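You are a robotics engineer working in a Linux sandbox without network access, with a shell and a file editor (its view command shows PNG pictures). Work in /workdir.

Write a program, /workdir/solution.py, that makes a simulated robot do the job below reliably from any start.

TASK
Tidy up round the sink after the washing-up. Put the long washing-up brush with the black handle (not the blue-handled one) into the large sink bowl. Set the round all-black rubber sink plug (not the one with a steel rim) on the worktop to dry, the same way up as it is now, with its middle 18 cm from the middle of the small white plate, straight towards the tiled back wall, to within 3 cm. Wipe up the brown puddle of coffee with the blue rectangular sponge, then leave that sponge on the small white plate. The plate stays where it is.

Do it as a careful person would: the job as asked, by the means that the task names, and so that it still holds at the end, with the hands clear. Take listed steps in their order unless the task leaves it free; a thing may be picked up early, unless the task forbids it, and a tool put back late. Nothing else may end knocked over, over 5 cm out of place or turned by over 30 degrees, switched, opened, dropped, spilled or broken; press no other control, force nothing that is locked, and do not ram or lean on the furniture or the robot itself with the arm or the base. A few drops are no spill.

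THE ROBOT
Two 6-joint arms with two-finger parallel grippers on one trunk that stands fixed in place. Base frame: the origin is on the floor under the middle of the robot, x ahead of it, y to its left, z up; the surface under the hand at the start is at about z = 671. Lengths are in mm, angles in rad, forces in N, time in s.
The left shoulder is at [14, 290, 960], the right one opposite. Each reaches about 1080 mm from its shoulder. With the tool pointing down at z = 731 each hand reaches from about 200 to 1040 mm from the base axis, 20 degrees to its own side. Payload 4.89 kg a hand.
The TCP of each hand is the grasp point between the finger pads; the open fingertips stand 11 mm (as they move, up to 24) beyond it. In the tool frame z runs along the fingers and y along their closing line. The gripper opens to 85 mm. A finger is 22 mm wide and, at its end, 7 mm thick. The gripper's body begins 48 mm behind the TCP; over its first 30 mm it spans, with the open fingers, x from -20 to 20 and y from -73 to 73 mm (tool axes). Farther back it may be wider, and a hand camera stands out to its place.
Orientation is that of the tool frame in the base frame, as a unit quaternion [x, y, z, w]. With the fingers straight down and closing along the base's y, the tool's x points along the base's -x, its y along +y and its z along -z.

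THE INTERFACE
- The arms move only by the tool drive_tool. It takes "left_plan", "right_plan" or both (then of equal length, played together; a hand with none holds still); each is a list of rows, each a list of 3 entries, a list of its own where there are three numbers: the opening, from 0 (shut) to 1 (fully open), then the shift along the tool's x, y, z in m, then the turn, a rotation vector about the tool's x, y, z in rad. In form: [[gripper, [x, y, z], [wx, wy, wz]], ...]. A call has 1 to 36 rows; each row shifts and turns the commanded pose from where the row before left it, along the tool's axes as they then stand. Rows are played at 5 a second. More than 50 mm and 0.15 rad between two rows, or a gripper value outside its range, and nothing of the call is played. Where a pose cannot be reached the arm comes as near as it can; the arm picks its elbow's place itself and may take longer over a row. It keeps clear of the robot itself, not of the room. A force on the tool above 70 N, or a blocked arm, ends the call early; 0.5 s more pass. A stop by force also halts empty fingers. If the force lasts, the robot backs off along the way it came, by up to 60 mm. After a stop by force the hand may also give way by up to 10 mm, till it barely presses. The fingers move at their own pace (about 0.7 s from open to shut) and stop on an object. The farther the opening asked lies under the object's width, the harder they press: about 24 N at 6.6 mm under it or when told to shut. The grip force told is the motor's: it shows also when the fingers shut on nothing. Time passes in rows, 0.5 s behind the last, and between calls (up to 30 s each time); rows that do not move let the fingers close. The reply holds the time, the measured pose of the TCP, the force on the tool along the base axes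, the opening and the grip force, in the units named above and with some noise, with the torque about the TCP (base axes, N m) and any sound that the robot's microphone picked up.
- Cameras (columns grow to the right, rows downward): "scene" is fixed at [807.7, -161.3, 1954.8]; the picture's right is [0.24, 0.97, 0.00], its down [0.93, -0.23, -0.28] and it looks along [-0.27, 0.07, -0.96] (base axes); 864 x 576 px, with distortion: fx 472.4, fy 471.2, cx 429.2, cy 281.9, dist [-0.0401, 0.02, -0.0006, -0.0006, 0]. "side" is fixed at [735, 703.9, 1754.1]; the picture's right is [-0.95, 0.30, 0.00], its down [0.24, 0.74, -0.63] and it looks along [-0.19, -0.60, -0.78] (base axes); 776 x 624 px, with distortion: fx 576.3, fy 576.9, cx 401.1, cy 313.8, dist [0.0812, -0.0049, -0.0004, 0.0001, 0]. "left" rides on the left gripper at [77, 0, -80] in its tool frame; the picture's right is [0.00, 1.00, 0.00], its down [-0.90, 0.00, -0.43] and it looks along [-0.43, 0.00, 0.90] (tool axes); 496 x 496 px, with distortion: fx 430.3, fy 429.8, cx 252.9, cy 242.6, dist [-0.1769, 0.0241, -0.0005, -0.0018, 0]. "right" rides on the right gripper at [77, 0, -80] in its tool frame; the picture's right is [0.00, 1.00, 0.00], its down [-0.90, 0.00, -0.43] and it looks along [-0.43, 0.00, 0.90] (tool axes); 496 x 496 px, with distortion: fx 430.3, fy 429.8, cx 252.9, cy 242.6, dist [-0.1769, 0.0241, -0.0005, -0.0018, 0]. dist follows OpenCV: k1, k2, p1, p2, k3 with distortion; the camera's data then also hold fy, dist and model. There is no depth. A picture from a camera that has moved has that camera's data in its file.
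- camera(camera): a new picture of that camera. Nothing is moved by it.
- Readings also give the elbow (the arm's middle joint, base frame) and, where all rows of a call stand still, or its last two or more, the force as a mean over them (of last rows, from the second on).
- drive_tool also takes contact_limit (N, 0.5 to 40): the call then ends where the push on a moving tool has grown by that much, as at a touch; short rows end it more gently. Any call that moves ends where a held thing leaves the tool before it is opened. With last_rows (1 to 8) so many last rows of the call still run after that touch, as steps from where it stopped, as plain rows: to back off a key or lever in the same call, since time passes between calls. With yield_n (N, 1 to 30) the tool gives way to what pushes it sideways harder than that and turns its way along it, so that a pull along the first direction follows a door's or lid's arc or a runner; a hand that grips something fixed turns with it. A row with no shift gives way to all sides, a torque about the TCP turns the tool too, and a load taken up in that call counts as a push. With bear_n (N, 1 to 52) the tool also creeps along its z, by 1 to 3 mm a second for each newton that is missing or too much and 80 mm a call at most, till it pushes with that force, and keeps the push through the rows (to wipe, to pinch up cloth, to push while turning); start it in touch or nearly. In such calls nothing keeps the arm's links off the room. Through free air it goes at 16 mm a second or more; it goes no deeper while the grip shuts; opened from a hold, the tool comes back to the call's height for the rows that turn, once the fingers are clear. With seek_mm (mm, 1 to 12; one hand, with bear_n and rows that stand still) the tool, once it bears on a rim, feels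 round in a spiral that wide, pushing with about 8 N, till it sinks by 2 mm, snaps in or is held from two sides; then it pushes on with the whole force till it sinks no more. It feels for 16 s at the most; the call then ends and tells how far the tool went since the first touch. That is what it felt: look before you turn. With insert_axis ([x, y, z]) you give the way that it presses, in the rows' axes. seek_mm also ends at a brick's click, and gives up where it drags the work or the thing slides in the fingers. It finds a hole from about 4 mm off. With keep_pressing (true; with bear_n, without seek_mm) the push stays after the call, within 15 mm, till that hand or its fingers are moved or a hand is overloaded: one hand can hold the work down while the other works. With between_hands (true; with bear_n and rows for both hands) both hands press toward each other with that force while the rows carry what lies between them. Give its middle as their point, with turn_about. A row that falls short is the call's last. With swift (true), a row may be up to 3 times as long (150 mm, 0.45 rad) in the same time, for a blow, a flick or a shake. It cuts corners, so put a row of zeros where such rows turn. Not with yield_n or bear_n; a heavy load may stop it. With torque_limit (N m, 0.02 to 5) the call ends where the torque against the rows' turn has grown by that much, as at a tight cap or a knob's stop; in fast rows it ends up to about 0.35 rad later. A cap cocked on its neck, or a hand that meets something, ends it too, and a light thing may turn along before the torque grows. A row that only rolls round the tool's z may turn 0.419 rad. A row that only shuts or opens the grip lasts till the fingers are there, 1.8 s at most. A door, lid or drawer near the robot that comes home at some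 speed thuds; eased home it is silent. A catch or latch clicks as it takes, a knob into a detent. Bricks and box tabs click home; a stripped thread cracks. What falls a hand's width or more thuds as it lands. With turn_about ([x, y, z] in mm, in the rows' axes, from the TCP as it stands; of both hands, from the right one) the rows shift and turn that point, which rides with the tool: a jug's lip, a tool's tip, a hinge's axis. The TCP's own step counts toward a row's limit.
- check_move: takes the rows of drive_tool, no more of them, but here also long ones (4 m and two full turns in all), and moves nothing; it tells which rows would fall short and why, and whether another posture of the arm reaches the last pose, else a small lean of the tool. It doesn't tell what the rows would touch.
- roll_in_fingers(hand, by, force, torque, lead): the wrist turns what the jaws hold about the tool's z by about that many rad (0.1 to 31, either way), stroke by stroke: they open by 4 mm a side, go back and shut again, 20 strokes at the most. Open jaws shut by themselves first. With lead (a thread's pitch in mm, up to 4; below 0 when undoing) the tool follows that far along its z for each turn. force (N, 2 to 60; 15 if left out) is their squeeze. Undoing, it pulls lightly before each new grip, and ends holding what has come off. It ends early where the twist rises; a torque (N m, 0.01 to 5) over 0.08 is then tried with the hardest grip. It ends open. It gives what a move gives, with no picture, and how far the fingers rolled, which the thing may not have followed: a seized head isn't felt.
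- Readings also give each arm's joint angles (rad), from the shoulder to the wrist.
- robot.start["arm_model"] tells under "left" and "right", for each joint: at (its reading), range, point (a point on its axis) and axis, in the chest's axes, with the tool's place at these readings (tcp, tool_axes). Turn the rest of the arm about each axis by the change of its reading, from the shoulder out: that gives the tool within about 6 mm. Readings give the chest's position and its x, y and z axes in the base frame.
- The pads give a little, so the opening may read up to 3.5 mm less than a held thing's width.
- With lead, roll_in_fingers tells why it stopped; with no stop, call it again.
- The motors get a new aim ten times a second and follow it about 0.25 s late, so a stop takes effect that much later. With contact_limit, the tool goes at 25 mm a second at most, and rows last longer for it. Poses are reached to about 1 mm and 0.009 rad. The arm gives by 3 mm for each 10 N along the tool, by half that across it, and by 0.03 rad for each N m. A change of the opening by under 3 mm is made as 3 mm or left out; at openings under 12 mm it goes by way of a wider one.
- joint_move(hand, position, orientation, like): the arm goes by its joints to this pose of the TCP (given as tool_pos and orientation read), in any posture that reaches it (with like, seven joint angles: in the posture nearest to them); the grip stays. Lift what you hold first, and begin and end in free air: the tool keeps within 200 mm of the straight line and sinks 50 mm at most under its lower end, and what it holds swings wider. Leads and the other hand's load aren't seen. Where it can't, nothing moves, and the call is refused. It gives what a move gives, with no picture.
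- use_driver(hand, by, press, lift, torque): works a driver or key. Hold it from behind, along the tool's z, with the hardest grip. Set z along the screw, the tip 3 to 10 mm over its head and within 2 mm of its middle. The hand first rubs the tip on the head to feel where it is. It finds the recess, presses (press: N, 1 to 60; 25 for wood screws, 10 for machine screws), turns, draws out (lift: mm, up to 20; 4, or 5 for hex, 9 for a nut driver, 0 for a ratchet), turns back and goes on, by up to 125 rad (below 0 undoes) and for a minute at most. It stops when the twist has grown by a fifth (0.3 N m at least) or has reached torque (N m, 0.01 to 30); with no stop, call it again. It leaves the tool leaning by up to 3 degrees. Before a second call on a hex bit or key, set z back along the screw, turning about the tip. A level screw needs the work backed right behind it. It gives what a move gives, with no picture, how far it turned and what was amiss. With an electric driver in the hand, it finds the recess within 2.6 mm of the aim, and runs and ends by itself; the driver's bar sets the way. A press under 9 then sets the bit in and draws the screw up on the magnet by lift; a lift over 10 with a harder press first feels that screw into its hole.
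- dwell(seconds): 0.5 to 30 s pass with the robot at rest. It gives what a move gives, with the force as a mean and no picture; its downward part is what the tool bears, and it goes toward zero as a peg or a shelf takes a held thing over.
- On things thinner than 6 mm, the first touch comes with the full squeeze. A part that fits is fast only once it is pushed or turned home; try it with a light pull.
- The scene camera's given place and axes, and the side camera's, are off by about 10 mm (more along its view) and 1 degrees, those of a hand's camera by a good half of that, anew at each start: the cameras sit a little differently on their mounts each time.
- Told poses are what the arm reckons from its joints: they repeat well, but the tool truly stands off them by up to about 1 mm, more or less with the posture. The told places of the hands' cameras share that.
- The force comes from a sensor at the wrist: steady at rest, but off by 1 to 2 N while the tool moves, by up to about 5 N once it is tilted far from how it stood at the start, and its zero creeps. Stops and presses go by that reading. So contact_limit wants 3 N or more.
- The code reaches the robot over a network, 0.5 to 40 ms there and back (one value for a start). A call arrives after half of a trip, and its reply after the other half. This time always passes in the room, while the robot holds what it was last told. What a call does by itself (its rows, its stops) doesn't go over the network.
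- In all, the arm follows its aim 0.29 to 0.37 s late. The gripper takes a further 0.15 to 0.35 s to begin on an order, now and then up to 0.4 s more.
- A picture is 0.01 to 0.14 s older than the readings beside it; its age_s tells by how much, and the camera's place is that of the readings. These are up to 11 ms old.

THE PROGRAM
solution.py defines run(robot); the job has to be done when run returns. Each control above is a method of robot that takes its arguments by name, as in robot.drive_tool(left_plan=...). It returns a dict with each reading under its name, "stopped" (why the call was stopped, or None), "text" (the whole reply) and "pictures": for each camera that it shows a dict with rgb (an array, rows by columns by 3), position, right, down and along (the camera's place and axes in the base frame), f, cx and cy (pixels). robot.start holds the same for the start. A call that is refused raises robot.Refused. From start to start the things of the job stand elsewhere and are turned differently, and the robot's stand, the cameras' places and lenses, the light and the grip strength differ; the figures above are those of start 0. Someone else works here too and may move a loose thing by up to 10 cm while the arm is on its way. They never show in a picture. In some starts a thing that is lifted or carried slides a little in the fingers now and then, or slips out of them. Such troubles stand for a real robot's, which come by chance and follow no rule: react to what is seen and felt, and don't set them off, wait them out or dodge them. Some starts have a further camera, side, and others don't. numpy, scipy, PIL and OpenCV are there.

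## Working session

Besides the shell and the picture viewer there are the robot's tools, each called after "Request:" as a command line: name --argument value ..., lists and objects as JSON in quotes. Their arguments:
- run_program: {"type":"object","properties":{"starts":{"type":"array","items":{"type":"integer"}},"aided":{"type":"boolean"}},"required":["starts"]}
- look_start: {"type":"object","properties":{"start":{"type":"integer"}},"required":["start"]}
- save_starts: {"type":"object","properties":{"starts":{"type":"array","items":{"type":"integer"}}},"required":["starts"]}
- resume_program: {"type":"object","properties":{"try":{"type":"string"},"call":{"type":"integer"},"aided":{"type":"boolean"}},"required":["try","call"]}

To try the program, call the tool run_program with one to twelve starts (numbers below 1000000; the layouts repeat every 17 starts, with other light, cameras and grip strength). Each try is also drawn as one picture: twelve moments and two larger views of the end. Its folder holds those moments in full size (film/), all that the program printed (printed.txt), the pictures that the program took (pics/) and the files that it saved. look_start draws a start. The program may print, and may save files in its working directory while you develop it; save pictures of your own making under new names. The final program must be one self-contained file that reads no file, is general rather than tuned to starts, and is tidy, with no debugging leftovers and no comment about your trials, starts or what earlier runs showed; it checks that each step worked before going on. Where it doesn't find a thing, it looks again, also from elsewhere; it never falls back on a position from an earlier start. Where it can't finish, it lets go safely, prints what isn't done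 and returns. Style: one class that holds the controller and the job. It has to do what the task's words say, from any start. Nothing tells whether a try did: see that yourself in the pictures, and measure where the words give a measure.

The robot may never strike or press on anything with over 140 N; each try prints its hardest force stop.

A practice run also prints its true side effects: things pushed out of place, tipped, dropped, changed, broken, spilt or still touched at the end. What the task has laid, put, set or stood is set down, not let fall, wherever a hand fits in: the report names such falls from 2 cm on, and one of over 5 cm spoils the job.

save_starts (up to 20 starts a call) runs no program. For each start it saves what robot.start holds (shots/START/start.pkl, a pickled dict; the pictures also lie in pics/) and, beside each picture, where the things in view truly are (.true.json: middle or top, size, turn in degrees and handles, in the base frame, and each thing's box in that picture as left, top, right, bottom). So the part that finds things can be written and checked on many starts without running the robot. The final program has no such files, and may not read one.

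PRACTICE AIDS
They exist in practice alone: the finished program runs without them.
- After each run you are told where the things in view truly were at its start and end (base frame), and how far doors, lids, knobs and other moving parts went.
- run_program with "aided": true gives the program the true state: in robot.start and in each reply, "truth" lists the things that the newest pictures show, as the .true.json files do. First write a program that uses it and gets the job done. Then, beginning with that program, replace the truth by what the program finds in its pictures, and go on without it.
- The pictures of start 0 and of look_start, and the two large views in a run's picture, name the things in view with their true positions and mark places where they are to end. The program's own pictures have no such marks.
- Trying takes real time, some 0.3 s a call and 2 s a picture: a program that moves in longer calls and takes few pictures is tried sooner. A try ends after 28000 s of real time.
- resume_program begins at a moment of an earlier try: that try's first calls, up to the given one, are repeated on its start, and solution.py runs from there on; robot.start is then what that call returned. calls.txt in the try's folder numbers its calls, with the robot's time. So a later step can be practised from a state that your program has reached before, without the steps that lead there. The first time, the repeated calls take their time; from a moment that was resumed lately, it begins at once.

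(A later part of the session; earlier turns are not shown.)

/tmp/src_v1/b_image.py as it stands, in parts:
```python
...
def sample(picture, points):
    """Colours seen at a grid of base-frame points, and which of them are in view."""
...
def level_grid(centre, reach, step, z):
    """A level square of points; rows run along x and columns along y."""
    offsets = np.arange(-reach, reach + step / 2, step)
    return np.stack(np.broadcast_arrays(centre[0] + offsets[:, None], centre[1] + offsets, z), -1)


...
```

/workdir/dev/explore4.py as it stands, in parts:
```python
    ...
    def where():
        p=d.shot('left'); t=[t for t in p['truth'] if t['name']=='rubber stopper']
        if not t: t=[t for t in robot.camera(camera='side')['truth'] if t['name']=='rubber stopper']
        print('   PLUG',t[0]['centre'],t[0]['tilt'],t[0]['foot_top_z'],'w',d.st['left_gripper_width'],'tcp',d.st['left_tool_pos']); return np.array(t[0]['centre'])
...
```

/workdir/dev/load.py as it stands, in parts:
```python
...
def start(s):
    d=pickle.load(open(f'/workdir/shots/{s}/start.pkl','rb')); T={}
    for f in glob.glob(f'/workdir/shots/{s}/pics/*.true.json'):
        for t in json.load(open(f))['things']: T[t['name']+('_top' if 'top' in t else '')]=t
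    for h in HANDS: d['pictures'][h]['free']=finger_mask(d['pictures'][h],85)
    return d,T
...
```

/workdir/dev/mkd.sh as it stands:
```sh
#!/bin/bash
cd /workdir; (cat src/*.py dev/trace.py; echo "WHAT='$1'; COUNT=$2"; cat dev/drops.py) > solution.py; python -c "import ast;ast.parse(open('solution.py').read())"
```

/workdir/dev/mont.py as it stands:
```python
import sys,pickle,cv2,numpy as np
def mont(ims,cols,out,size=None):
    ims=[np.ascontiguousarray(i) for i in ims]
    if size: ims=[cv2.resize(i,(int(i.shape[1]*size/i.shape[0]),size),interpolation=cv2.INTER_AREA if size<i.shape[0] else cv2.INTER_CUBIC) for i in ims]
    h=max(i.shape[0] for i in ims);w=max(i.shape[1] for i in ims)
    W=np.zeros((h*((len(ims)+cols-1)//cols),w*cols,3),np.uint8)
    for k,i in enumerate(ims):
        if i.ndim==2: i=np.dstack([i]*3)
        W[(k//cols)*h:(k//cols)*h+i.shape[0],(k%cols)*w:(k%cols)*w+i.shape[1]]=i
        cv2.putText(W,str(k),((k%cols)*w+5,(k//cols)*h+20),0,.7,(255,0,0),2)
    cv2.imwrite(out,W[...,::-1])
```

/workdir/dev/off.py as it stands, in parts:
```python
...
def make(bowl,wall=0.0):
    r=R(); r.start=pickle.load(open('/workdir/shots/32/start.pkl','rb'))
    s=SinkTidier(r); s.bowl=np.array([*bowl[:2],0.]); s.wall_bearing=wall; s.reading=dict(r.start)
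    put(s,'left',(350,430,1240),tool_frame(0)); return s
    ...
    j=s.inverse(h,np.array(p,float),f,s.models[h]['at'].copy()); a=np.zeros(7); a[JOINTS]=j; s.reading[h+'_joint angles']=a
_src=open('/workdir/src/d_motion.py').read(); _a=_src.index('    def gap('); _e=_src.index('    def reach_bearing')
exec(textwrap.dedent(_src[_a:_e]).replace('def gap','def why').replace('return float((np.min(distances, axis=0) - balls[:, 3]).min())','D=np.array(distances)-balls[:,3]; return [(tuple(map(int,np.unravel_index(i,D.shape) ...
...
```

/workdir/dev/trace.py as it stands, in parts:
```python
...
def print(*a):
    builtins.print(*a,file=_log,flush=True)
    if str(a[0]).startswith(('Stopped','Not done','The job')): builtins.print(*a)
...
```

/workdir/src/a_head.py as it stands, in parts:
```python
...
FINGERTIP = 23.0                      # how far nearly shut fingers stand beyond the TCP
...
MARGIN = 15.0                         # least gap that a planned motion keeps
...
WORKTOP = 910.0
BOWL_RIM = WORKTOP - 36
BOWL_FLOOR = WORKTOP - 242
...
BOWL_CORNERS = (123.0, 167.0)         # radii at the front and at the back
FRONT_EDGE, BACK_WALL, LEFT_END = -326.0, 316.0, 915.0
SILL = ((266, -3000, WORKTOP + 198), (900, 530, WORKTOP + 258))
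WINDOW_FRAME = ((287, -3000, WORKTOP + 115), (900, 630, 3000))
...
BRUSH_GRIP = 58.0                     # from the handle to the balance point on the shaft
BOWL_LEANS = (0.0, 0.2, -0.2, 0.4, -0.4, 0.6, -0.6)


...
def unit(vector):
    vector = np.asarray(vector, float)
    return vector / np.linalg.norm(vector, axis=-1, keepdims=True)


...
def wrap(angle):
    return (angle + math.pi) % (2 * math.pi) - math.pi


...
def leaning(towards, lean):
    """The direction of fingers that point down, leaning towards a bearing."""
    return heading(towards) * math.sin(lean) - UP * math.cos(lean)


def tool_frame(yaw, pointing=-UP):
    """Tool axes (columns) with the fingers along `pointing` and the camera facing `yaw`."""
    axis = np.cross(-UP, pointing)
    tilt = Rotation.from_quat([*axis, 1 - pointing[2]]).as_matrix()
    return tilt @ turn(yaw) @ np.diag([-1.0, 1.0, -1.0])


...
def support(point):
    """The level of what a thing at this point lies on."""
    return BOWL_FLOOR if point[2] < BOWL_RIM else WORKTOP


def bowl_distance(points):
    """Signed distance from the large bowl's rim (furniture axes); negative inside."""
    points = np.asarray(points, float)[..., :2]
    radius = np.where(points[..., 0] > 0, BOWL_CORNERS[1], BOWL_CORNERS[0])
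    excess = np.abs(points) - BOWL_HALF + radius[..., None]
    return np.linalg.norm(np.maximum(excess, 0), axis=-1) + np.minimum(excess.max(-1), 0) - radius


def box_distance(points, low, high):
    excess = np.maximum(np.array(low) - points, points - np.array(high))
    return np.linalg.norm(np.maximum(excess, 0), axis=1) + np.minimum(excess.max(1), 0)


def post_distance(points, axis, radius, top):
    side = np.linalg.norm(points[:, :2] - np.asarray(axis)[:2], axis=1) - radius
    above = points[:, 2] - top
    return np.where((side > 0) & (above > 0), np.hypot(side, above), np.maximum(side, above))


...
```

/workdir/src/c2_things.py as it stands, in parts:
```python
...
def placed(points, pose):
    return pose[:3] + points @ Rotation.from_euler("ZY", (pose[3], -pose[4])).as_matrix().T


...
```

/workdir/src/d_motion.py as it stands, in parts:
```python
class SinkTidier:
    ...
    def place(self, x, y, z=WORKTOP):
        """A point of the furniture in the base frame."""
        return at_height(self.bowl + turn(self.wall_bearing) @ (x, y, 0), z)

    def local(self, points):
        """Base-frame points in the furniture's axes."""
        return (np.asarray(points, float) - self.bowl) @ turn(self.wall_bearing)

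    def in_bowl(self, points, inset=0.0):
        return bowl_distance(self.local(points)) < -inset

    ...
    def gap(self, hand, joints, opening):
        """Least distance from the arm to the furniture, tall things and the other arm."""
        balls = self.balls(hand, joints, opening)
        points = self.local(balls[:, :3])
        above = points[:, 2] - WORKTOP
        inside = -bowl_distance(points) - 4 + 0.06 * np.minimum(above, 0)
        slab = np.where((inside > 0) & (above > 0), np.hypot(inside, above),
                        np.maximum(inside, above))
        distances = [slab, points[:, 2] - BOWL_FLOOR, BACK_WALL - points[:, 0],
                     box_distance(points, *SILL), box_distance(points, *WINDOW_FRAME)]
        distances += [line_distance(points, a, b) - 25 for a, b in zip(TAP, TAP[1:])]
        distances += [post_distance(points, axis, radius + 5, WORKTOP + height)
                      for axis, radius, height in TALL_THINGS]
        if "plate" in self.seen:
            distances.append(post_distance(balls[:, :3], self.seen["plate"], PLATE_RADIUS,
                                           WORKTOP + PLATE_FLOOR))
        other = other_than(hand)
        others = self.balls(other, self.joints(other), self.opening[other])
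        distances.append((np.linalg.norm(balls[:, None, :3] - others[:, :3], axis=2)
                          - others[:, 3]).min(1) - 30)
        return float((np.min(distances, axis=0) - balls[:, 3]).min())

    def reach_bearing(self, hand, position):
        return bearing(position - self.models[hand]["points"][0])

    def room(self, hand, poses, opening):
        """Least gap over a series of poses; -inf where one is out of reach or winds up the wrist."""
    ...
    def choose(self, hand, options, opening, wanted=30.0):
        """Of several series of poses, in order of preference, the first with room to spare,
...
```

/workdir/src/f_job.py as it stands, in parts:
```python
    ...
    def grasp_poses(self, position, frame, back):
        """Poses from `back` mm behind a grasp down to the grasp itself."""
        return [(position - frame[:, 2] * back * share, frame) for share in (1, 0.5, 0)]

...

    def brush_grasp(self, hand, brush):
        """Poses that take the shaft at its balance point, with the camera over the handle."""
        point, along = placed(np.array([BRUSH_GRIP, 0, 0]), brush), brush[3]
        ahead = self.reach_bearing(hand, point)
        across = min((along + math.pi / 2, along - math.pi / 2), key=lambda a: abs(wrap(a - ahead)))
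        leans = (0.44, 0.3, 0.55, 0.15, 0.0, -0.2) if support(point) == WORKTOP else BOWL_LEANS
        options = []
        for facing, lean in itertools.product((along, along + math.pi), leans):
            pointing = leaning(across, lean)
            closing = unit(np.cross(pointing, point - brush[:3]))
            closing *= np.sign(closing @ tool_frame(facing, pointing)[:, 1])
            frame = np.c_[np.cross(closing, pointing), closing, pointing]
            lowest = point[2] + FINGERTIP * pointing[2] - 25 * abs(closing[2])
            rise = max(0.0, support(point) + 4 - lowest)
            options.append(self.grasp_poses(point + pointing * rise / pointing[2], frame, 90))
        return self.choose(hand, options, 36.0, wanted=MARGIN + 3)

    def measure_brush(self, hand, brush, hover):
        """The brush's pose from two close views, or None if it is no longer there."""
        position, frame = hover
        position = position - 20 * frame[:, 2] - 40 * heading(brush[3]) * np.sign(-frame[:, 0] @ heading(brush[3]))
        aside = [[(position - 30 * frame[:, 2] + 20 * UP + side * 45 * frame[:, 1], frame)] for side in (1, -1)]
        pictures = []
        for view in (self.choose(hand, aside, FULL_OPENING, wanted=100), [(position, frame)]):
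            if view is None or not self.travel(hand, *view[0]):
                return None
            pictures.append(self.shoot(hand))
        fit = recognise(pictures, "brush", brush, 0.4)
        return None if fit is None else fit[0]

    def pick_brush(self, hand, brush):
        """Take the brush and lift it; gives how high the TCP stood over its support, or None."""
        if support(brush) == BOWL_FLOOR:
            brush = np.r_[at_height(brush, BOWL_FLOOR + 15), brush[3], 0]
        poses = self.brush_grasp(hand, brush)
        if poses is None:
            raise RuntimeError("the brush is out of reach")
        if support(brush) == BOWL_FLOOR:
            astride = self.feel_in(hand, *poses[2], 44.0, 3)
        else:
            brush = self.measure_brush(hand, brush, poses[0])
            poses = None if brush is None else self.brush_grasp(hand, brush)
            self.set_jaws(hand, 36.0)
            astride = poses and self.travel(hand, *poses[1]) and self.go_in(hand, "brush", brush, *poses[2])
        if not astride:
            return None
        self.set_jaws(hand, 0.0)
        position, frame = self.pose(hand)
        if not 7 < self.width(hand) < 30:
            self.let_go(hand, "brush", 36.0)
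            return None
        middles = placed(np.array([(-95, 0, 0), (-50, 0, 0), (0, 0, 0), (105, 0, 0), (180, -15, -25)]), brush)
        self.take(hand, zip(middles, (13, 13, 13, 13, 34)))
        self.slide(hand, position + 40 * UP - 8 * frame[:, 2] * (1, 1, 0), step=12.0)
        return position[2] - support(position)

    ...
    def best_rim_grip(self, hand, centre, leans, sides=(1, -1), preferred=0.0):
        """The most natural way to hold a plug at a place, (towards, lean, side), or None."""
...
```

View /workdir/start0/pics/000_scene.png

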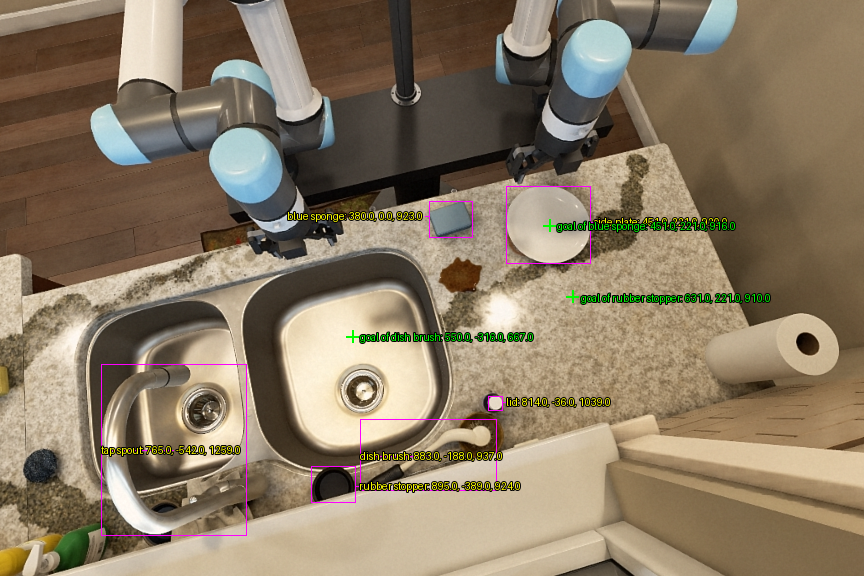

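View /workdir/runs/015_start18/film.png

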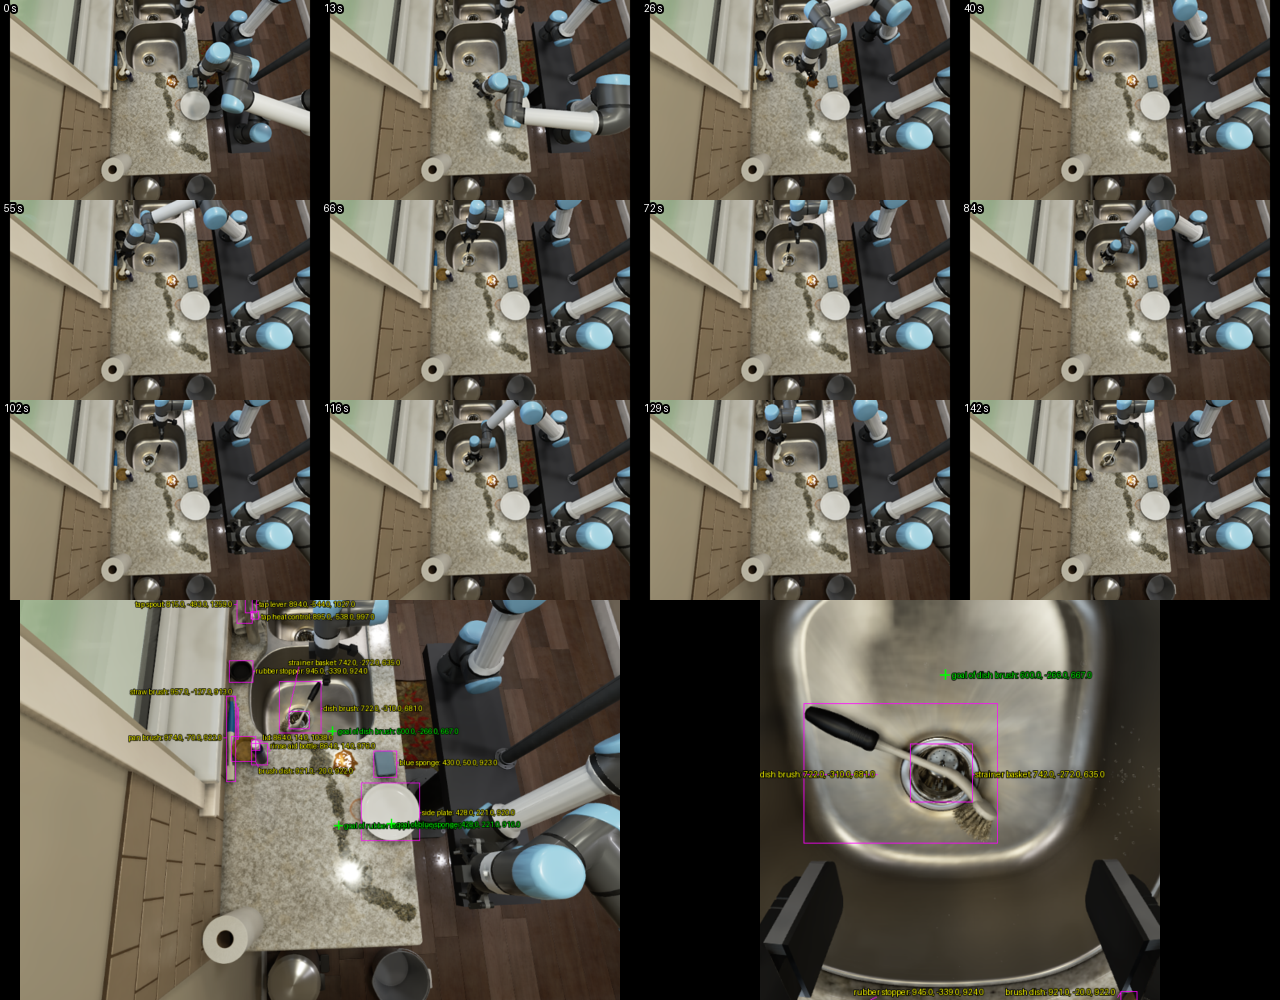

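```bash
cat > /tmp/c.py <<'EOF'
exec(open('/workdir/dev/load.py').read())
d,T=start(0); p=d['pictures']['scene']
B=np.array([631,-315,0.])
g=level_grid(B+(0,-180,0),450,1.0,WORKTOP); c,_=sample(p,g); im=np.ascontiguousarray(c.astype(np.uint8))
L=g-B
im[np.abs(bowl_distance(L))<0.8]=(0,255,0)
im[(np.abs(L[...,0])%100<0.5)|(np.abs(L[...,1])%100<0.5)]=(255,0,0)
cv2.imwrite('/workdir/dev/z.png',im[...,::-1])
EOF
cd /workdir; python /tmp/c.py
```

```text
(no output)
```

View /workdir/dev/z.png

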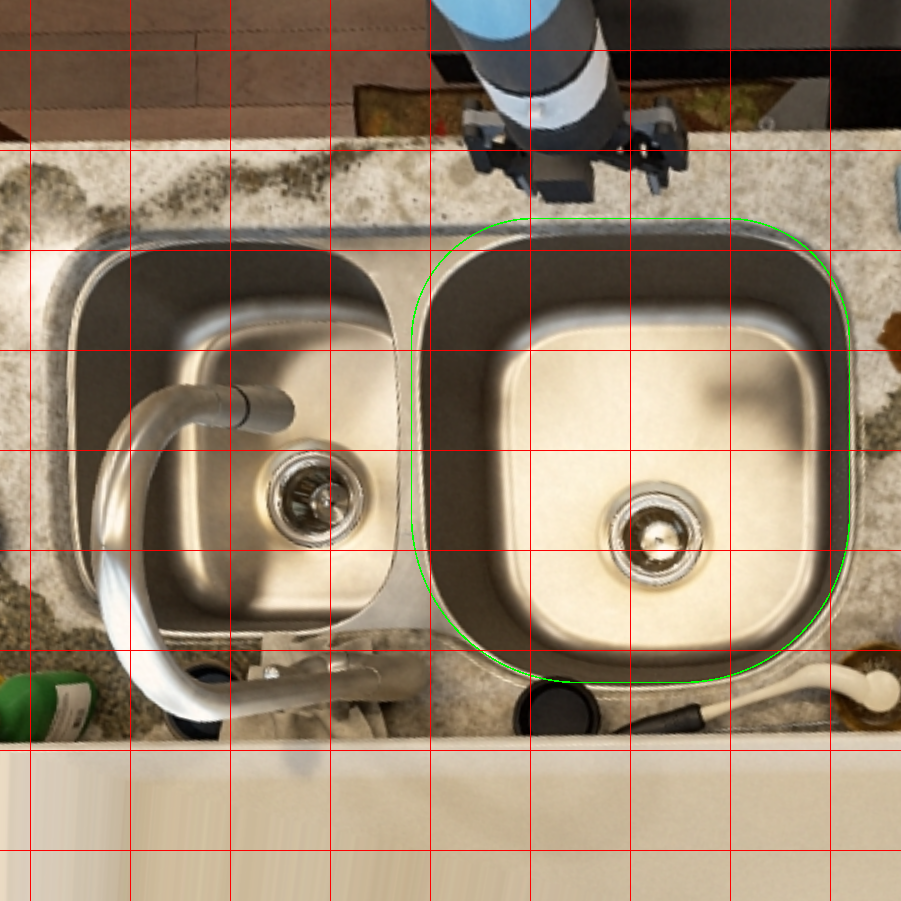

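```bash
cd /workdir; python - <<'EOF'
import re
def sub(f,a,b):
    s=open(f).read(); assert s.count(a)==1,(f,a,s.count(a)); open(f,'w').write(s.replace(a,b))
A='src/a_head.py'
sub(A,'''FRONT_EDGE, BACK_WALL''','''DRAIN = np.array([67.0, -8.0])
CUT_OUT = ((-222, -500, 0), (165, 90, 3000))                  # in the stone, over the divider
FRONT_EDGE, BACK_WALL''')
sub(A,'''BOWL_LEANS = (0.0, 0.2, -0.2, 0.4, -0.4, 0.6, -0.6)
''','')
sub(A,'''def post_distance(points, axis, radius, top):
    side = np.linalg.norm(points[:, :2] - np.asarray(axis)[:2], axis=1) - radius
    above = points[:, 2] - top
    return np.where((side > 0) & (above > 0), np.hypot(side, above), np.maximum(side, above))
''','''def edge_distance(beside, above):
    return np.where((beside > 0) & (above > 0), np.hypot(beside, above), np.maximum(beside, above))


def post_distance(points, axis, radius, top):
    beside = np.linalg.norm(points[:, :2] - np.asarray(axis)[:2], axis=1) - radius
    return edge_distance(beside, points[:, 2] - top)
''')
D='src/d_motion.py'
sub(D,'''        slab = np.where((inside > 0) & (above > 0), np.hypot(inside, above),
                        np.maximum(inside, above))
        distances = [slab, points[:, 2] - BOWL_FLOOR, BACK_WALL - points[:, 0],
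                     box_distance(points, *SILL), box_distance(points, *WINDOW_FRAME)]
''','''        distances = [edge_distance(np.maximum(inside, -box_distance(points, *CUT_OUT)), above),
                     edge_distance(inside, points[:, 2] - BOWL_RIM), points[:, 2] - BOWL_FLOOR,
                     BACK_WALL - points[:, 0], box_distance(points, *SILL),
                     box_distance(points, *WINDOW_FRAME)]
''')
F='src/f_job.py'
s=open(F).read(); a=s.index('    def brush_grasp'); e=s.index('    def measure_brush')
s=s[:a]+'''    def brush_holds(self, hand, brush):
        """Points on the brush and directions of the fingers to take it with, in order of
        preference: by its balance point, in the bowl also by its handle, but not over the drain."""
        points = placed(np.array([(BRUSH_GRIP, 0, 0), (18, 0, 0), (-35, 0, 0)]), brush)
        if support(brush) == BOWL_FLOOR:
            pointings = [leaning(k * math.pi / 4, lean) for lean in (0.15, 0.35, 0.55) for k in range(8)]
            return [(point, pointing) for point in points for pointing in pointings
                    if np.linalg.norm(self.local(point)[:2] - DRAIN) > 62]
        ahead = self.reach_bearing(hand, points[0])
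        across = min((brush[3] + math.pi / 2, brush[3] - math.pi / 2), key=lambda a: abs(wrap(a - ahead)))
        return [(points[0], leaning(across, lean)) for lean in (0.44, 0.3, 0.55, 0.15, 0.0, -0.2)]

    def brush_grasp(self, hand, brush):
        """Poses that take the brush, if possible with the camera over the handle."""
        axis = placed(np.array([1.0, 0, 0]), brush) - brush[:3]
        options = []
        for facing, (point, pointing) in itertools.product((brush[3], brush[3] + math.pi),
                                                           self.brush_holds(hand, brush)):
            closing = unit(np.cross(pointing, axis))
            closing *= np.sign(closing @ tool_frame(facing, pointing)[:, 1])
            frame = np.c_[np.cross(closing, pointing), closing, pointing]
            lowest = point[2] + FINGERTIP * pointing[2] - 25 * abs(closing[2])
            rise = max(0.0, support(point) + 4 - lowest)
            options.append(self.grasp_poses(point + pointing * rise / pointing[2], frame, 90))
        return self.choose(hand, options, 36.0, wanted=MARGIN + 3)

'''+s[e:]
open(F,'w').write(s)
EOF
cat > /tmp/c.py <<'EOF'
exec(open('/workdir/dev/off.py').read())
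for bowl,b in (((629.3,-313.8),(546,-398,.89)),((681,-262),(684,-351,1.07)),((579,-263),(546,-356,1.24)),((632,-212),(737,-370,5.6))):
    s=make(bowl); brush=np.array([b[0],b[1],BOWL_FLOOR+15,b[2],0]); t=time.time(); p=s.brush_grasp('right',brush)
    print('==',s.local(brush[:3]).round(), None if p is None else (s.local(p[2][0]).round(),p[2][1][:,2].round(2),round(s.room('right',p,36))),round(time.time()-t,2))
for bowl in ((629,-314),(579,-213),(681,-263)):
  s=make(bowl)
  for hand in ('right',):
    print(bowl,hand)
    for x in range(-160,161,40):
        print(' '.join('%5s'%('.' if not s.in_bowl(s.place(x,y),50) else (lambda g:'--' if g is None else '%.2f'%g[1])(s.best_rim_grip(hand,s.place(x,y,BOWL_FLOOR),(0.35,0.5,0.15)))) for y in range(-160,161,40)))
EOF
python /tmp/c.py
```

```text
== [-83. -84. 683.] (array([-45., -41., 698.]), array([-0.11,  0.11, -0.99]), 27) 0.04
== [  3. -89. 683.] (array([ 14., -73., 698.]), array([-0.15,  0.  , -0.99]), 27) 0.04
== [-33. -93. 683.] (array([-13., -40., 698.]), array([-0.11,  0.11, -0.99]), 27) 0.04
== [ 105. -158.  683.] (array([  80., -136.,  697.]), array([-0.15,  0.  , -0.99]), 19) 0.25
(629, -314) right
    .  0.35  0.35  0.35  0.35  0.35  0.35  0.35     .
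 0.35  0.35  0.35  0.35  0.35  0.35  0.35  0.35  0.35
 0.35  0.35  0.35  0.35  0.35  0.35  0.35  0.35  0.35
 0.35  0.35  0.35  0.35  0.35  0.35  0.35  0.35  0.35
 0.35  0.35  0.35  0.35  0.35  0.35  0.35  0.35  0.35
 0.35  0.35  0.35  0.35  0.35  0.35  0.35  0.35  0.35
 0.35  0.35  0.35  0.35  0.35  0.35  0.35  0.35  0.35
    .  0.35  0.35  0.35  0.35  0.35  0.35  0.35     .
    .  0.35  0.35  0.35  0.35  0.35  0.35  0.35     .
(579, -213) right
    .  0.35  0.35  0.35  0.35  0.35  0.35  0.35     .
 0.35  0.35  0.35  0.35  0.35  0.35  0.35  0.35  0.35
 0.35  0.35  0.35  0.35  0.35  0.35  0.35  0.35  0.35
 0.35  0.35  0.35  0.35  0.35  0.35  0.35  0.35  0.35
 0.35  0.35  0.35  0.35  0.35  0.35  0.35  0.35  0.35
 0.35  0.35  0.35  0.35  0.35  0.35  0.35  0.35  0.35
 0.35  0.35  0.35  0.35  0.35  0.35  0.35  0.35  0.35
    .  0.35  0.35  0.35  0.35  0.35  0.35  0.35     .
    .  0.35  0.35  0.35  0.35  0.35  0.35  0.35     .
(681, -263) right
    .  0.35  0.35  0.35  0.35  0.35  0.35  0.35     .
 0.35  0.35  0.35  0.35  0.35  0.35  0.35  0.35  0.35
 0.35  0.35  0.35  0.35  0.35  0.35  0.35  0.35  0.35
 0.35  0.35  0.35  0.35  0.35  0.35  0.35  0.35  0.35
 0.35  0.35  0.35  0.35  0.35  0.35  0.35  0.35  0.35
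 0.35  0.35  0.35  0.35  0.35  0.35  0.35  0.35  0.35
 0.35  0.35  0.35  0.35  0.35  0.35  0.35  0.35  0.35
    .  0.35  0.35  0.35  0.35  0.35  0.35  0.35     .
    .  0.35  0.35  0.35  0.35  0.35  0.35  0.35     .
```

```bash
cd /workdir; sed -i 's/astride = self.feel_in(hand, \*poses\[2\], 44.0, 3)/astride = self.feel_in(hand, *poses[2], 48.0, 3)/' src/f_job.py; dev/mkd.sh brush 6
```

```text
(no output)
```

Request:
run_program --starts '[17,18,19,32,20,21]' --aided true

```text
start 17: the program ran to its end; ended at 476 s after 215 calls; force stops 0; side effects: dish brush was dropped, not set down; dish brush was let fall 31 cm into its place; picture: runs/016_start17/film.png
truly, at the start (base frame, mm): dish brush middle [883.0, -188.0, 937.0], turned -90.0 degrees; large sink bowl top [550.0, -316.0, 667.0], turned -90.0 degrees; rubber stopper middle [895.0, -389.0, 924.0], turned -90.0 degrees; left worktop top [550.0, 320.0, 910.0], turned -90.0 degrees; blue sponge middle [380.0, 0.0, 923.0]; side plate top [451.0, 221.0, 916.0], turned -90.0 degrees; side plate middle [451.0, 221.0, 920.0], turned -90.0 degrees; tap spout middle [765.0, -543.0, 1259.0], turned to 0.0 degrees (shut -42.0, open 42.0); lid middle [814.0, -36.0, 1039.0], turned -50.0 degrees; tap lever middle [844.0, -594.0, 1027.0], turned to 0.0 degrees (shut 0.0, open 28.0); tap heat control middle [845.0, -588.0, 997.0], turned to 0.0 degrees (shut 0.0, open 60.0); rinse aid bottle middle [814.0, -36.0, 977.0], turned -50.0 degrees
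truly, at the end (base frame, mm): dish brush middle [666.0, -300.0, 677.0], turned -8.0 degrees; large sink bowl top [550.0, -316.0, 667.0], turned -90.0 degrees; rubber stopper middle [895.0, -389.0, 924.0], turned -90.0 degrees; left worktop top [550.0, 320.0, 910.0], turned -90.0 degrees; blue sponge middle [380.0, 0.0, 923.0]; side plate top [451.0, 221.0, 916.0], turned -90.0 degrees; lid middle [814.0, -36.0, 1038.0], turned -50.0 degrees; rinse aid bottle middle [814.0, -36.0, 976.0], turned -50.0 degrees; straw brush middle [907.0, -177.0, 913.0], turned -87.0 degrees; tap spout middle [765.0, -543.0, 1259.0], turned to 0.0 degrees (shut -42.0, open 42.0); brush dish middle [871.0, -70.0, 922.0], turned -90.0 degrees; tap heat control middle [845.0, -588.0, 997.0], turned to 0.0 degrees (shut 0.0, open 60.0); tap lever middle [844.0, -594.0, 1027.0], turned to 0.0 degrees (shut 0.0, open 28.0); pan brush middle [924.0, -120.0, 922.0], turned -89.0 degrees; side plate middle [451.0, 221.0, 920.0], turned -90.0 degrees; strainer basket middle [695.0, -322.0, 635.0], turned -78.0 degrees
truly, parts that move: tap spout turns from -42 (shut) to 42 (open) degrees: 0 at the start, 0 to 0 on the way, 0 at the end; tap lever turns from 0 (shut) to 28 (open) degrees: 0 at the start, 0 to 0 on the way, 0 at the end; tap heat control turns from 0 (shut) to 60 (open) degrees: 0 at the start, 0 to 0 on the way, 0 at the end; top drawer slides from 0 (shut) to 477 (open) mm: 0 at the start, 0 to 0 on the way, 0 at the end; left sink cupboard door turns from 0 (shut) to 108 (open) degrees: 0 at the start, 0 to 0 on the way, 0 at the end

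start 18: the program ran to its end; ended at 485 s after 219 calls; force stops 0; side effects: dish brush was dropped, not set down; dish brush was let fall 30 cm into its place; picture: runs/016_start18/film.png
truly, at the start (base frame, mm): dish brush middle [933.0, -138.0, 937.0], turned -90.0 degrees; large sink bowl top [600.0, -266.0, 667.0], turned -90.0 degrees; rubber stopper middle [945.0, -339.0, 924.0], turned -90.0 degrees; left worktop top [600.0, 370.0, 910.0], turned -90.0 degrees; blue sponge middle [430.0, 50.0, 923.0]; side plate top [428.0, 221.0, 916.0], turned -90.0 degrees; side plate middle [428.0, 221.0, 920.0], turned -90.0 degrees; tap spout middle [815.0, -493.0, 1259.0], turned to 0.0 degrees (shut -42.0, open 42.0); lid middle [864.0, 14.0, 1039.0], turned -50.0 degrees
truly, at the end (base frame, mm): dish brush middle [698.0, -265.0, 687.0], turned 38.0 degrees; large sink bowl top [600.0, -266.0, 667.0], turned -90.0 degrees; rubber stopper middle [945.0, -339.0, 924.0], turned -90.0 degrees; left worktop top [600.0, 370.0, 910.0], turned -90.0 degrees; blue sponge middle [430.0, 50.0, 923.0]; side plate top [428.0, 221.0, 916.0], turned -90.0 degrees; lid middle [864.0, 14.0, 1038.0], turned -50.0 degrees; tap spout middle [815.0, -493.0, 1259.0], turned to 0.0 degrees (shut -42.0, open 42.0); rinse aid bottle middle [864.0, 14.0, 976.0], turned -50.0 degrees; straw brush middle [957.0, -127.0, 913.0], turned -87.0 degrees; tap heat control middle [895.0, -538.0, 997.0], turned to 0.0 degrees (shut 0.0, open 60.0); tap lever middle [894.0, -544.0, 1027.0], turned to 0.0 degrees (shut 0.0, open 28.0); side plate middle [428.0, 221.0, 920.0], turned -90.0 degrees; brush dish middle [921.0, -20.0, 922.0], turned -90.0 degrees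; pan brush middle [974.0, -70.0, 922.0], turned -89.0 degrees; strainer basket middle [743.0, -272.0, 635.0], turned -77.0 degrees
truly, parts that move: tap spout turns from -42 (shut) to 42 (open) degrees: 0 at the start, 0 to 0 on the way, 0 at the end; tap lever turns from 0 (shut) to 28 (open) degrees: 0 at the start, 0 to 0 on the way, 0 at the end; tap heat control turns from 0 (shut) to 60 (open) degrees: 0 at the start, 0 to 0 on the way, 0 at the end

start 19: the program ran to its end; ended at 564 s after 250 calls; force stops 0; side effects: dish brush was dropped, not set down; dish brush was let fall 30 cm into its place; picture: runs/016_start19/film.png
truly, at the start (base frame, mm): dish brush middle [833.0, -138.0, 937.0], turned -90.0 degrees; large sink bowl top [500.0, -266.0, 667.0], turned -90.0 degrees; rubber stopper middle [845.0, -339.0, 924.0], turned -90.0 degrees; left worktop top [500.0, 370.0, 910.0], turned -90.0 degrees; blue sponge middle [330.0, 50.0, 923.0]; side plate top [435.0, 317.0, 916.0], turned -90.0 degrees; side plate middle [435.0, 317.0, 920.0], turned -90.0 degrees; lid middle [764.0, 14.0, 1039.0], turned -50.0 degrees; tap spout middle [715.0, -493.0, 1259.0], turned to 0.0 degrees (shut -42.0, open 42.0); rinse aid bottle middle [764.0, 14.0, 977.0], turned -50.0 degrees; kitchen roll middle [810.0, 570.0, 1025.0], turned -90.0 degrees; brush dish middle [821.0, -20.0, 922.0], turned -90.0 degrees; tap lever middle [794.0, -544.0, 1027.0], turned to 0.0 degrees (shut 0.0, open 28.0); tap heat control middle [795.0, -538.0, 997.0], turned to 0.0 degrees (shut 0.0, open 60.0); straw brush middle [857.0, -127.0, 913.0], turned -87.0 degrees
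truly, at the end (base frame, mm): dish brush middle [627.0, -254.0, 690.0], turned -67.0 degrees; large sink bowl top [500.0, -266.0, 667.0], turned -90.0 degrees; rubber stopper middle [845.0, -339.0, 924.0], turned -90.0 degrees; left worktop top [500.0, 370.0, 910.0], turned -90.0 degrees; blue sponge middle [330.0, 50.0, 923.0]; side plate top [435.0, 317.0, 916.0], turned -90.0 degrees; lid middle [764.0, 14.0, 1038.0], turned -50.0 degrees; rinse aid bottle middle [764.0, 14.0, 976.0], turned -50.0 degrees; side plate middle [435.0, 317.0, 920.0], turned -90.0 degrees; tap spout middle [715.0, -493.0, 1259.0], turned to 0.0 degrees (shut -42.0, open 42.0); straw brush middle [857.0, -127.0, 913.0], turned -87.0 degrees; tap heat control middle [795.0, -538.0, 997.0], turned to 0.0 degrees (shut 0.0, open 60.0); tap lever middle [794.0, -544.0, 1027.0], turned to 0.0 degrees (shut 0.0, open 28.0); brush dish middle [821.0, -20.0, 922.0], turned -90.0 degrees; pan brush middle [874.0, -70.0, 922.0], turned -89.0 degrees; strainer basket middle [644.0, -274.0, 635.0], turned -71.0 degrees
truly, parts that move: tap spout turns from -42 (shut) to 42 (open) degrees: 0 at the start, 0 to 0 on the way, 0 at the end; tap lever turns from 0 (shut) to 28 (open) degrees: 0 at the start, 0 to 0 on the way, 0 at the end; tap heat control turns from 0 (shut) to 60 (open) degrees: 0 at the start, 0 to 0 on the way, 0 at the end; left sink cupboard door turns from 0 (shut) to 108 (open) degrees: 0 at the start, 0 to 0 on the way, 0 at the end

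start 32: the program ran to its end; ended at 531 s after 255 calls; force stops 0; side effects: pressed on sink deck with the arm or base; picture: runs/016_start32/film.png
truly, at the start (base frame, mm): dish brush middle [883.0, -88.0, 937.0], turned -90.0 degrees; large sink bowl top [550.0, -216.0, 667.0], turned -90.0 degrees; rubber stopper middle [895.0, -289.0, 924.0], turned -90.0 degrees; left worktop top [550.0, 420.0, 910.0], turned -90.0 degrees; blue sponge middle [380.0, 100.0, 923.0]; side plate top [508.0, 480.0, 916.0], turned -90.0 degrees; side plate middle [508.0, 480.0, 920.0], turned -90.0 degrees; lid middle [814.0, 64.0, 1039.0], turned -50.0 degrees; tap spout middle [765.0, -442.0, 1259.0], turned to 0.0 degrees (shut -42.0, open 42.0)
truly, at the end (base frame, mm): dish brush middle [659.0, -273.0, 677.0], turned 40.0 degrees; large sink bowl top [550.0, -216.0, 667.0], turned -90.0 degrees; rubber stopper middle [895.0, -289.0, 924.0], turned -90.0 degrees; left worktop top [550.0, 420.0, 910.0], turned -90.0 degrees; blue sponge middle [380.0, 100.0, 923.0]; side plate top [508.0, 480.0, 916.0], turned -90.0 degrees; strainer basket middle [694.0, -225.0, 635.0], turned -77.0 degrees; hand towel middle [321.0, -245.0, 677.0], its own corners [[324.0, -140.0, 585.0], [330.0, -350.0, 585.0], [312.0, -350.0, 564.0], [319.0, -140.0, 563.0]], 5% lying open; tap heat control middle [846.0, -488.0, 997.0], turned to 0.0 degrees (shut 0.0, open 60.0); straw brush middle [907.0, -76.0, 913.0], turned -87.0 degrees; side plate middle [508.0, 480.0, 920.0], turned -90.0 degrees; strainer basket middle [646.0, -626.0, 683.0], turned -50.0 degrees; grey rag middle [882.0, -531.0, 934.0], its own corners [[811.0, -478.0, 916.0], [805.0, -587.0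, 913.0], [871.0, -603.0, 952.0], [879.0, -482.0, 943.0]], 25% lying open; tap lever middle [844.0, -494.0, 1027.0], turned to 0.0 degrees (shut 0.0, open 28.0); brush dish middle [871.0, 30.0, 922.0], turned -90.0 degrees; pan brush middle [924.0, -20.0, 922.0], turned -89.0 degrees
truly, parts that move: tap spout turns from -42 (shut) to 42 (open) degrees: 0 at the start, 0 to 0 on the way, 0 at the end; top drawer slides from 0 (shut) to 477 (open) mm: 0 at the start, 0 to 0 on the way, 0 at the end; tap lever turns from 0 (shut) to 28 (open) degrees: 0 at the start, 0 to 0 on the way, 0 at the end; tap heat control turns from 0 (shut) to 60 (open) degrees: 0 at the start, 0 to 0 on the way, 0 at the end; left sink cupboard door turns from 0 (shut) to 108 (open) degrees: 0 at the start, 0 to 0 on the way, 0 at the end

start 20: the program ran to its end; ended at 273 s after 132 calls; force stops 0; side effects: dish brush was dropped, not set down; dish brush was let fall 23 cm into its place; picture: runs/016_start20/film.png
truly, at the start (base frame, mm): dish brush middle [833.0, -188.0, 937.0], turned -90.0 degrees; large sink bowl top [500.0, -316.0, 667.0], turned -90.0 degrees; rubber stopper middle [845.0, -389.0, 924.0], turned -90.0 degrees; left worktop top [500.0, 320.0, 910.0], turned -90.0 degrees; blue sponge middle [330.0, 0.0, 923.0]; side plate top [526.0, 400.0, 916.0], turned -90.0 degrees; side plate middle [526.0, 400.0, 920.0], turned -90.0 degrees; lid middle [764.0, -36.0, 1039.0], turned -50.0 degrees; tap spout middle [715.0, -543.0, 1259.0], turned to 0.0 degrees (shut -42.0, open 42.0); rinse aid bottle middle [764.0, -36.0, 977.0], turned -50.0 degrees; brush dish middle [821.0, -70.0, 922.0], turned -90.0 degrees
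truly, at the end (base frame, mm): dish brush middle [613.0, -279.0, 682.0], turned -77.0 degrees; large sink bowl top [500.0, -316.0, 667.0], turned -90.0 degrees; rubber stopper middle [845.0, -389.0, 924.0], turned -90.0 degrees; left worktop top [500.0, 320.0, 910.0], turned -90.0 degrees; blue sponge middle [330.0, 0.0, 923.0]; side plate top [526.0, 400.0, 916.0], turned -90.0 degrees; tap spout middle [715.0, -543.0, 1259.0], turned to 0.0 degrees (shut -42.0, open 42.0); tap lever middle [794.0, -594.0, 1027.0], turned to 0.0 degrees (shut 0.0, open 28.0); tap heat control middle [795.0, -588.0, 997.0], turned to 0.0 degrees (shut 0.0, open 60.0); lid middle [764.0, -36.0, 1038.0], turned -50.0 degrees; side plate middle [526.0, 400.0, 920.0], turned -90.0 degrees; rinse aid bottle middle [764.0, -36.0, 976.0], turned -50.0 degrees; straw brush middle [857.0, -177.0, 913.0], turned -87.0 degrees; brush dish middle [821.0, -70.0, 922.0], turned -90.0 degrees; pan brush middle [874.0, -120.0, 922.0], turned -89.0 degrees; grey rag middle [832.0, -631.0, 934.0], its own corners [[761.0, -579.0, 916.0], [755.0, -687.0, 913.0], [821.0, -704.0, 952.0], [828.0, -582.0, 943.0]], 25% lying open
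truly, parts that move: tap spout turns from -42 (shut) to 42 (open) degrees: 0 at the start, 0 to 0 on the way, 0 at the end; tap lever turns from 0 (shut) to 28 (open) degrees: 0 at the start, 0 to 0 on the way, 0 at the end; tap heat control turns from 0 (shut) to 60 (open) degrees: 0 at the start, 0 to 0 on the way, 0 at the end

start 21: the program ran to its end; ended at 471 s after 212 calls; force stops 0; side effects: dish brush was dropped, not set down; dish brush was let fall 27 cm into its place; picture: runs/016_start21/film.png
truly, at the start (base frame, mm): dish brush middle [883.0, -138.0, 937.0], turned -90.0 degrees; large sink bowl top [550.0, -266.0, 667.0], turned -90.0 degrees; rubber stopper middle [895.0, -339.0, 924.0], turned -90.0 degrees; left worktop top [550.0, 370.0, 910.0], turned -90.0 degrees; blue sponge middle [380.0, 50.0, 923.0]; side plate top [506.0, 431.0, 916.0], turned -90.0 degrees; side plate middle [506.0, 431.0, 920.0], turned -90.0 degrees; kitchen roll middle [860.0, 570.0, 1025.0], turned -90.0 degrees; lid middle [814.0, 14.0, 1039.0], turned -50.0 degrees; rinse aid bottle middle [814.0, 14.0, 977.0], turned -50.0 degrees
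truly, at the end (base frame, mm): dish brush middle [627.0, -230.0, 683.0], turned -82.0 degrees; large sink bowl top [550.0, -266.0, 667.0], turned -90.0 degrees; rubber stopper middle [895.0, -339.0, 924.0], turned -90.0 degrees; left worktop top [550.0, 370.0, 910.0], turned -90.0 degrees; blue sponge middle [380.0, 50.0, 923.0]; side plate top [506.0, 431.0, 916.0], turned -90.0 degrees; tap spout middle [765.0, -492.0, 1259.0], turned to 0.0 degrees (shut -42.0, open 42.0); tap lever middle [844.0, -544.0, 1027.0], turned to 0.0 degrees (shut 0.0, open 28.0); tap heat control middle [846.0, -538.0, 997.0], turned to 0.0 degrees (shut 0.0, open 60.0); side plate middle [506.0, 431.0, 920.0], turned -90.0 degrees; lid middle [814.0, 14.0, 1038.0], turned -50.0 degrees; straw brush middle [907.0, -126.0, 913.0], turned -87.0 degrees; rinse aid bottle middle [814.0, 14.0, 976.0], turned -50.0 degrees; grey rag middle [882.0, -581.0, 934.0], its own corners [[811.0, -528.0, 916.0], [805.0, -637.0, 913.0], [871.0, -653.0, 952.0], [879.0, -532.0, 943.0]], 25% lying open; brush dish middle [871.0, -20.0, 922.0], turned -90.0 degrees; strainer basket middle [694.0, -272.0, 635.0], turned -80.0 degrees
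truly, parts that move: tap spout turns from -42 (shut) to 42 (open) degrees: 0 at the start, 0 to 0 on the way, 0 at the end; tap lever turns from 0 (shut) to 28 (open) degrees: 0 at the start, 0 to 0 on the way, 0 at the end; tap heat control turns from 0 (shut) to 60 (open) degrees: 0 at the start, 0 to 0 on the way, 0 at the end
```

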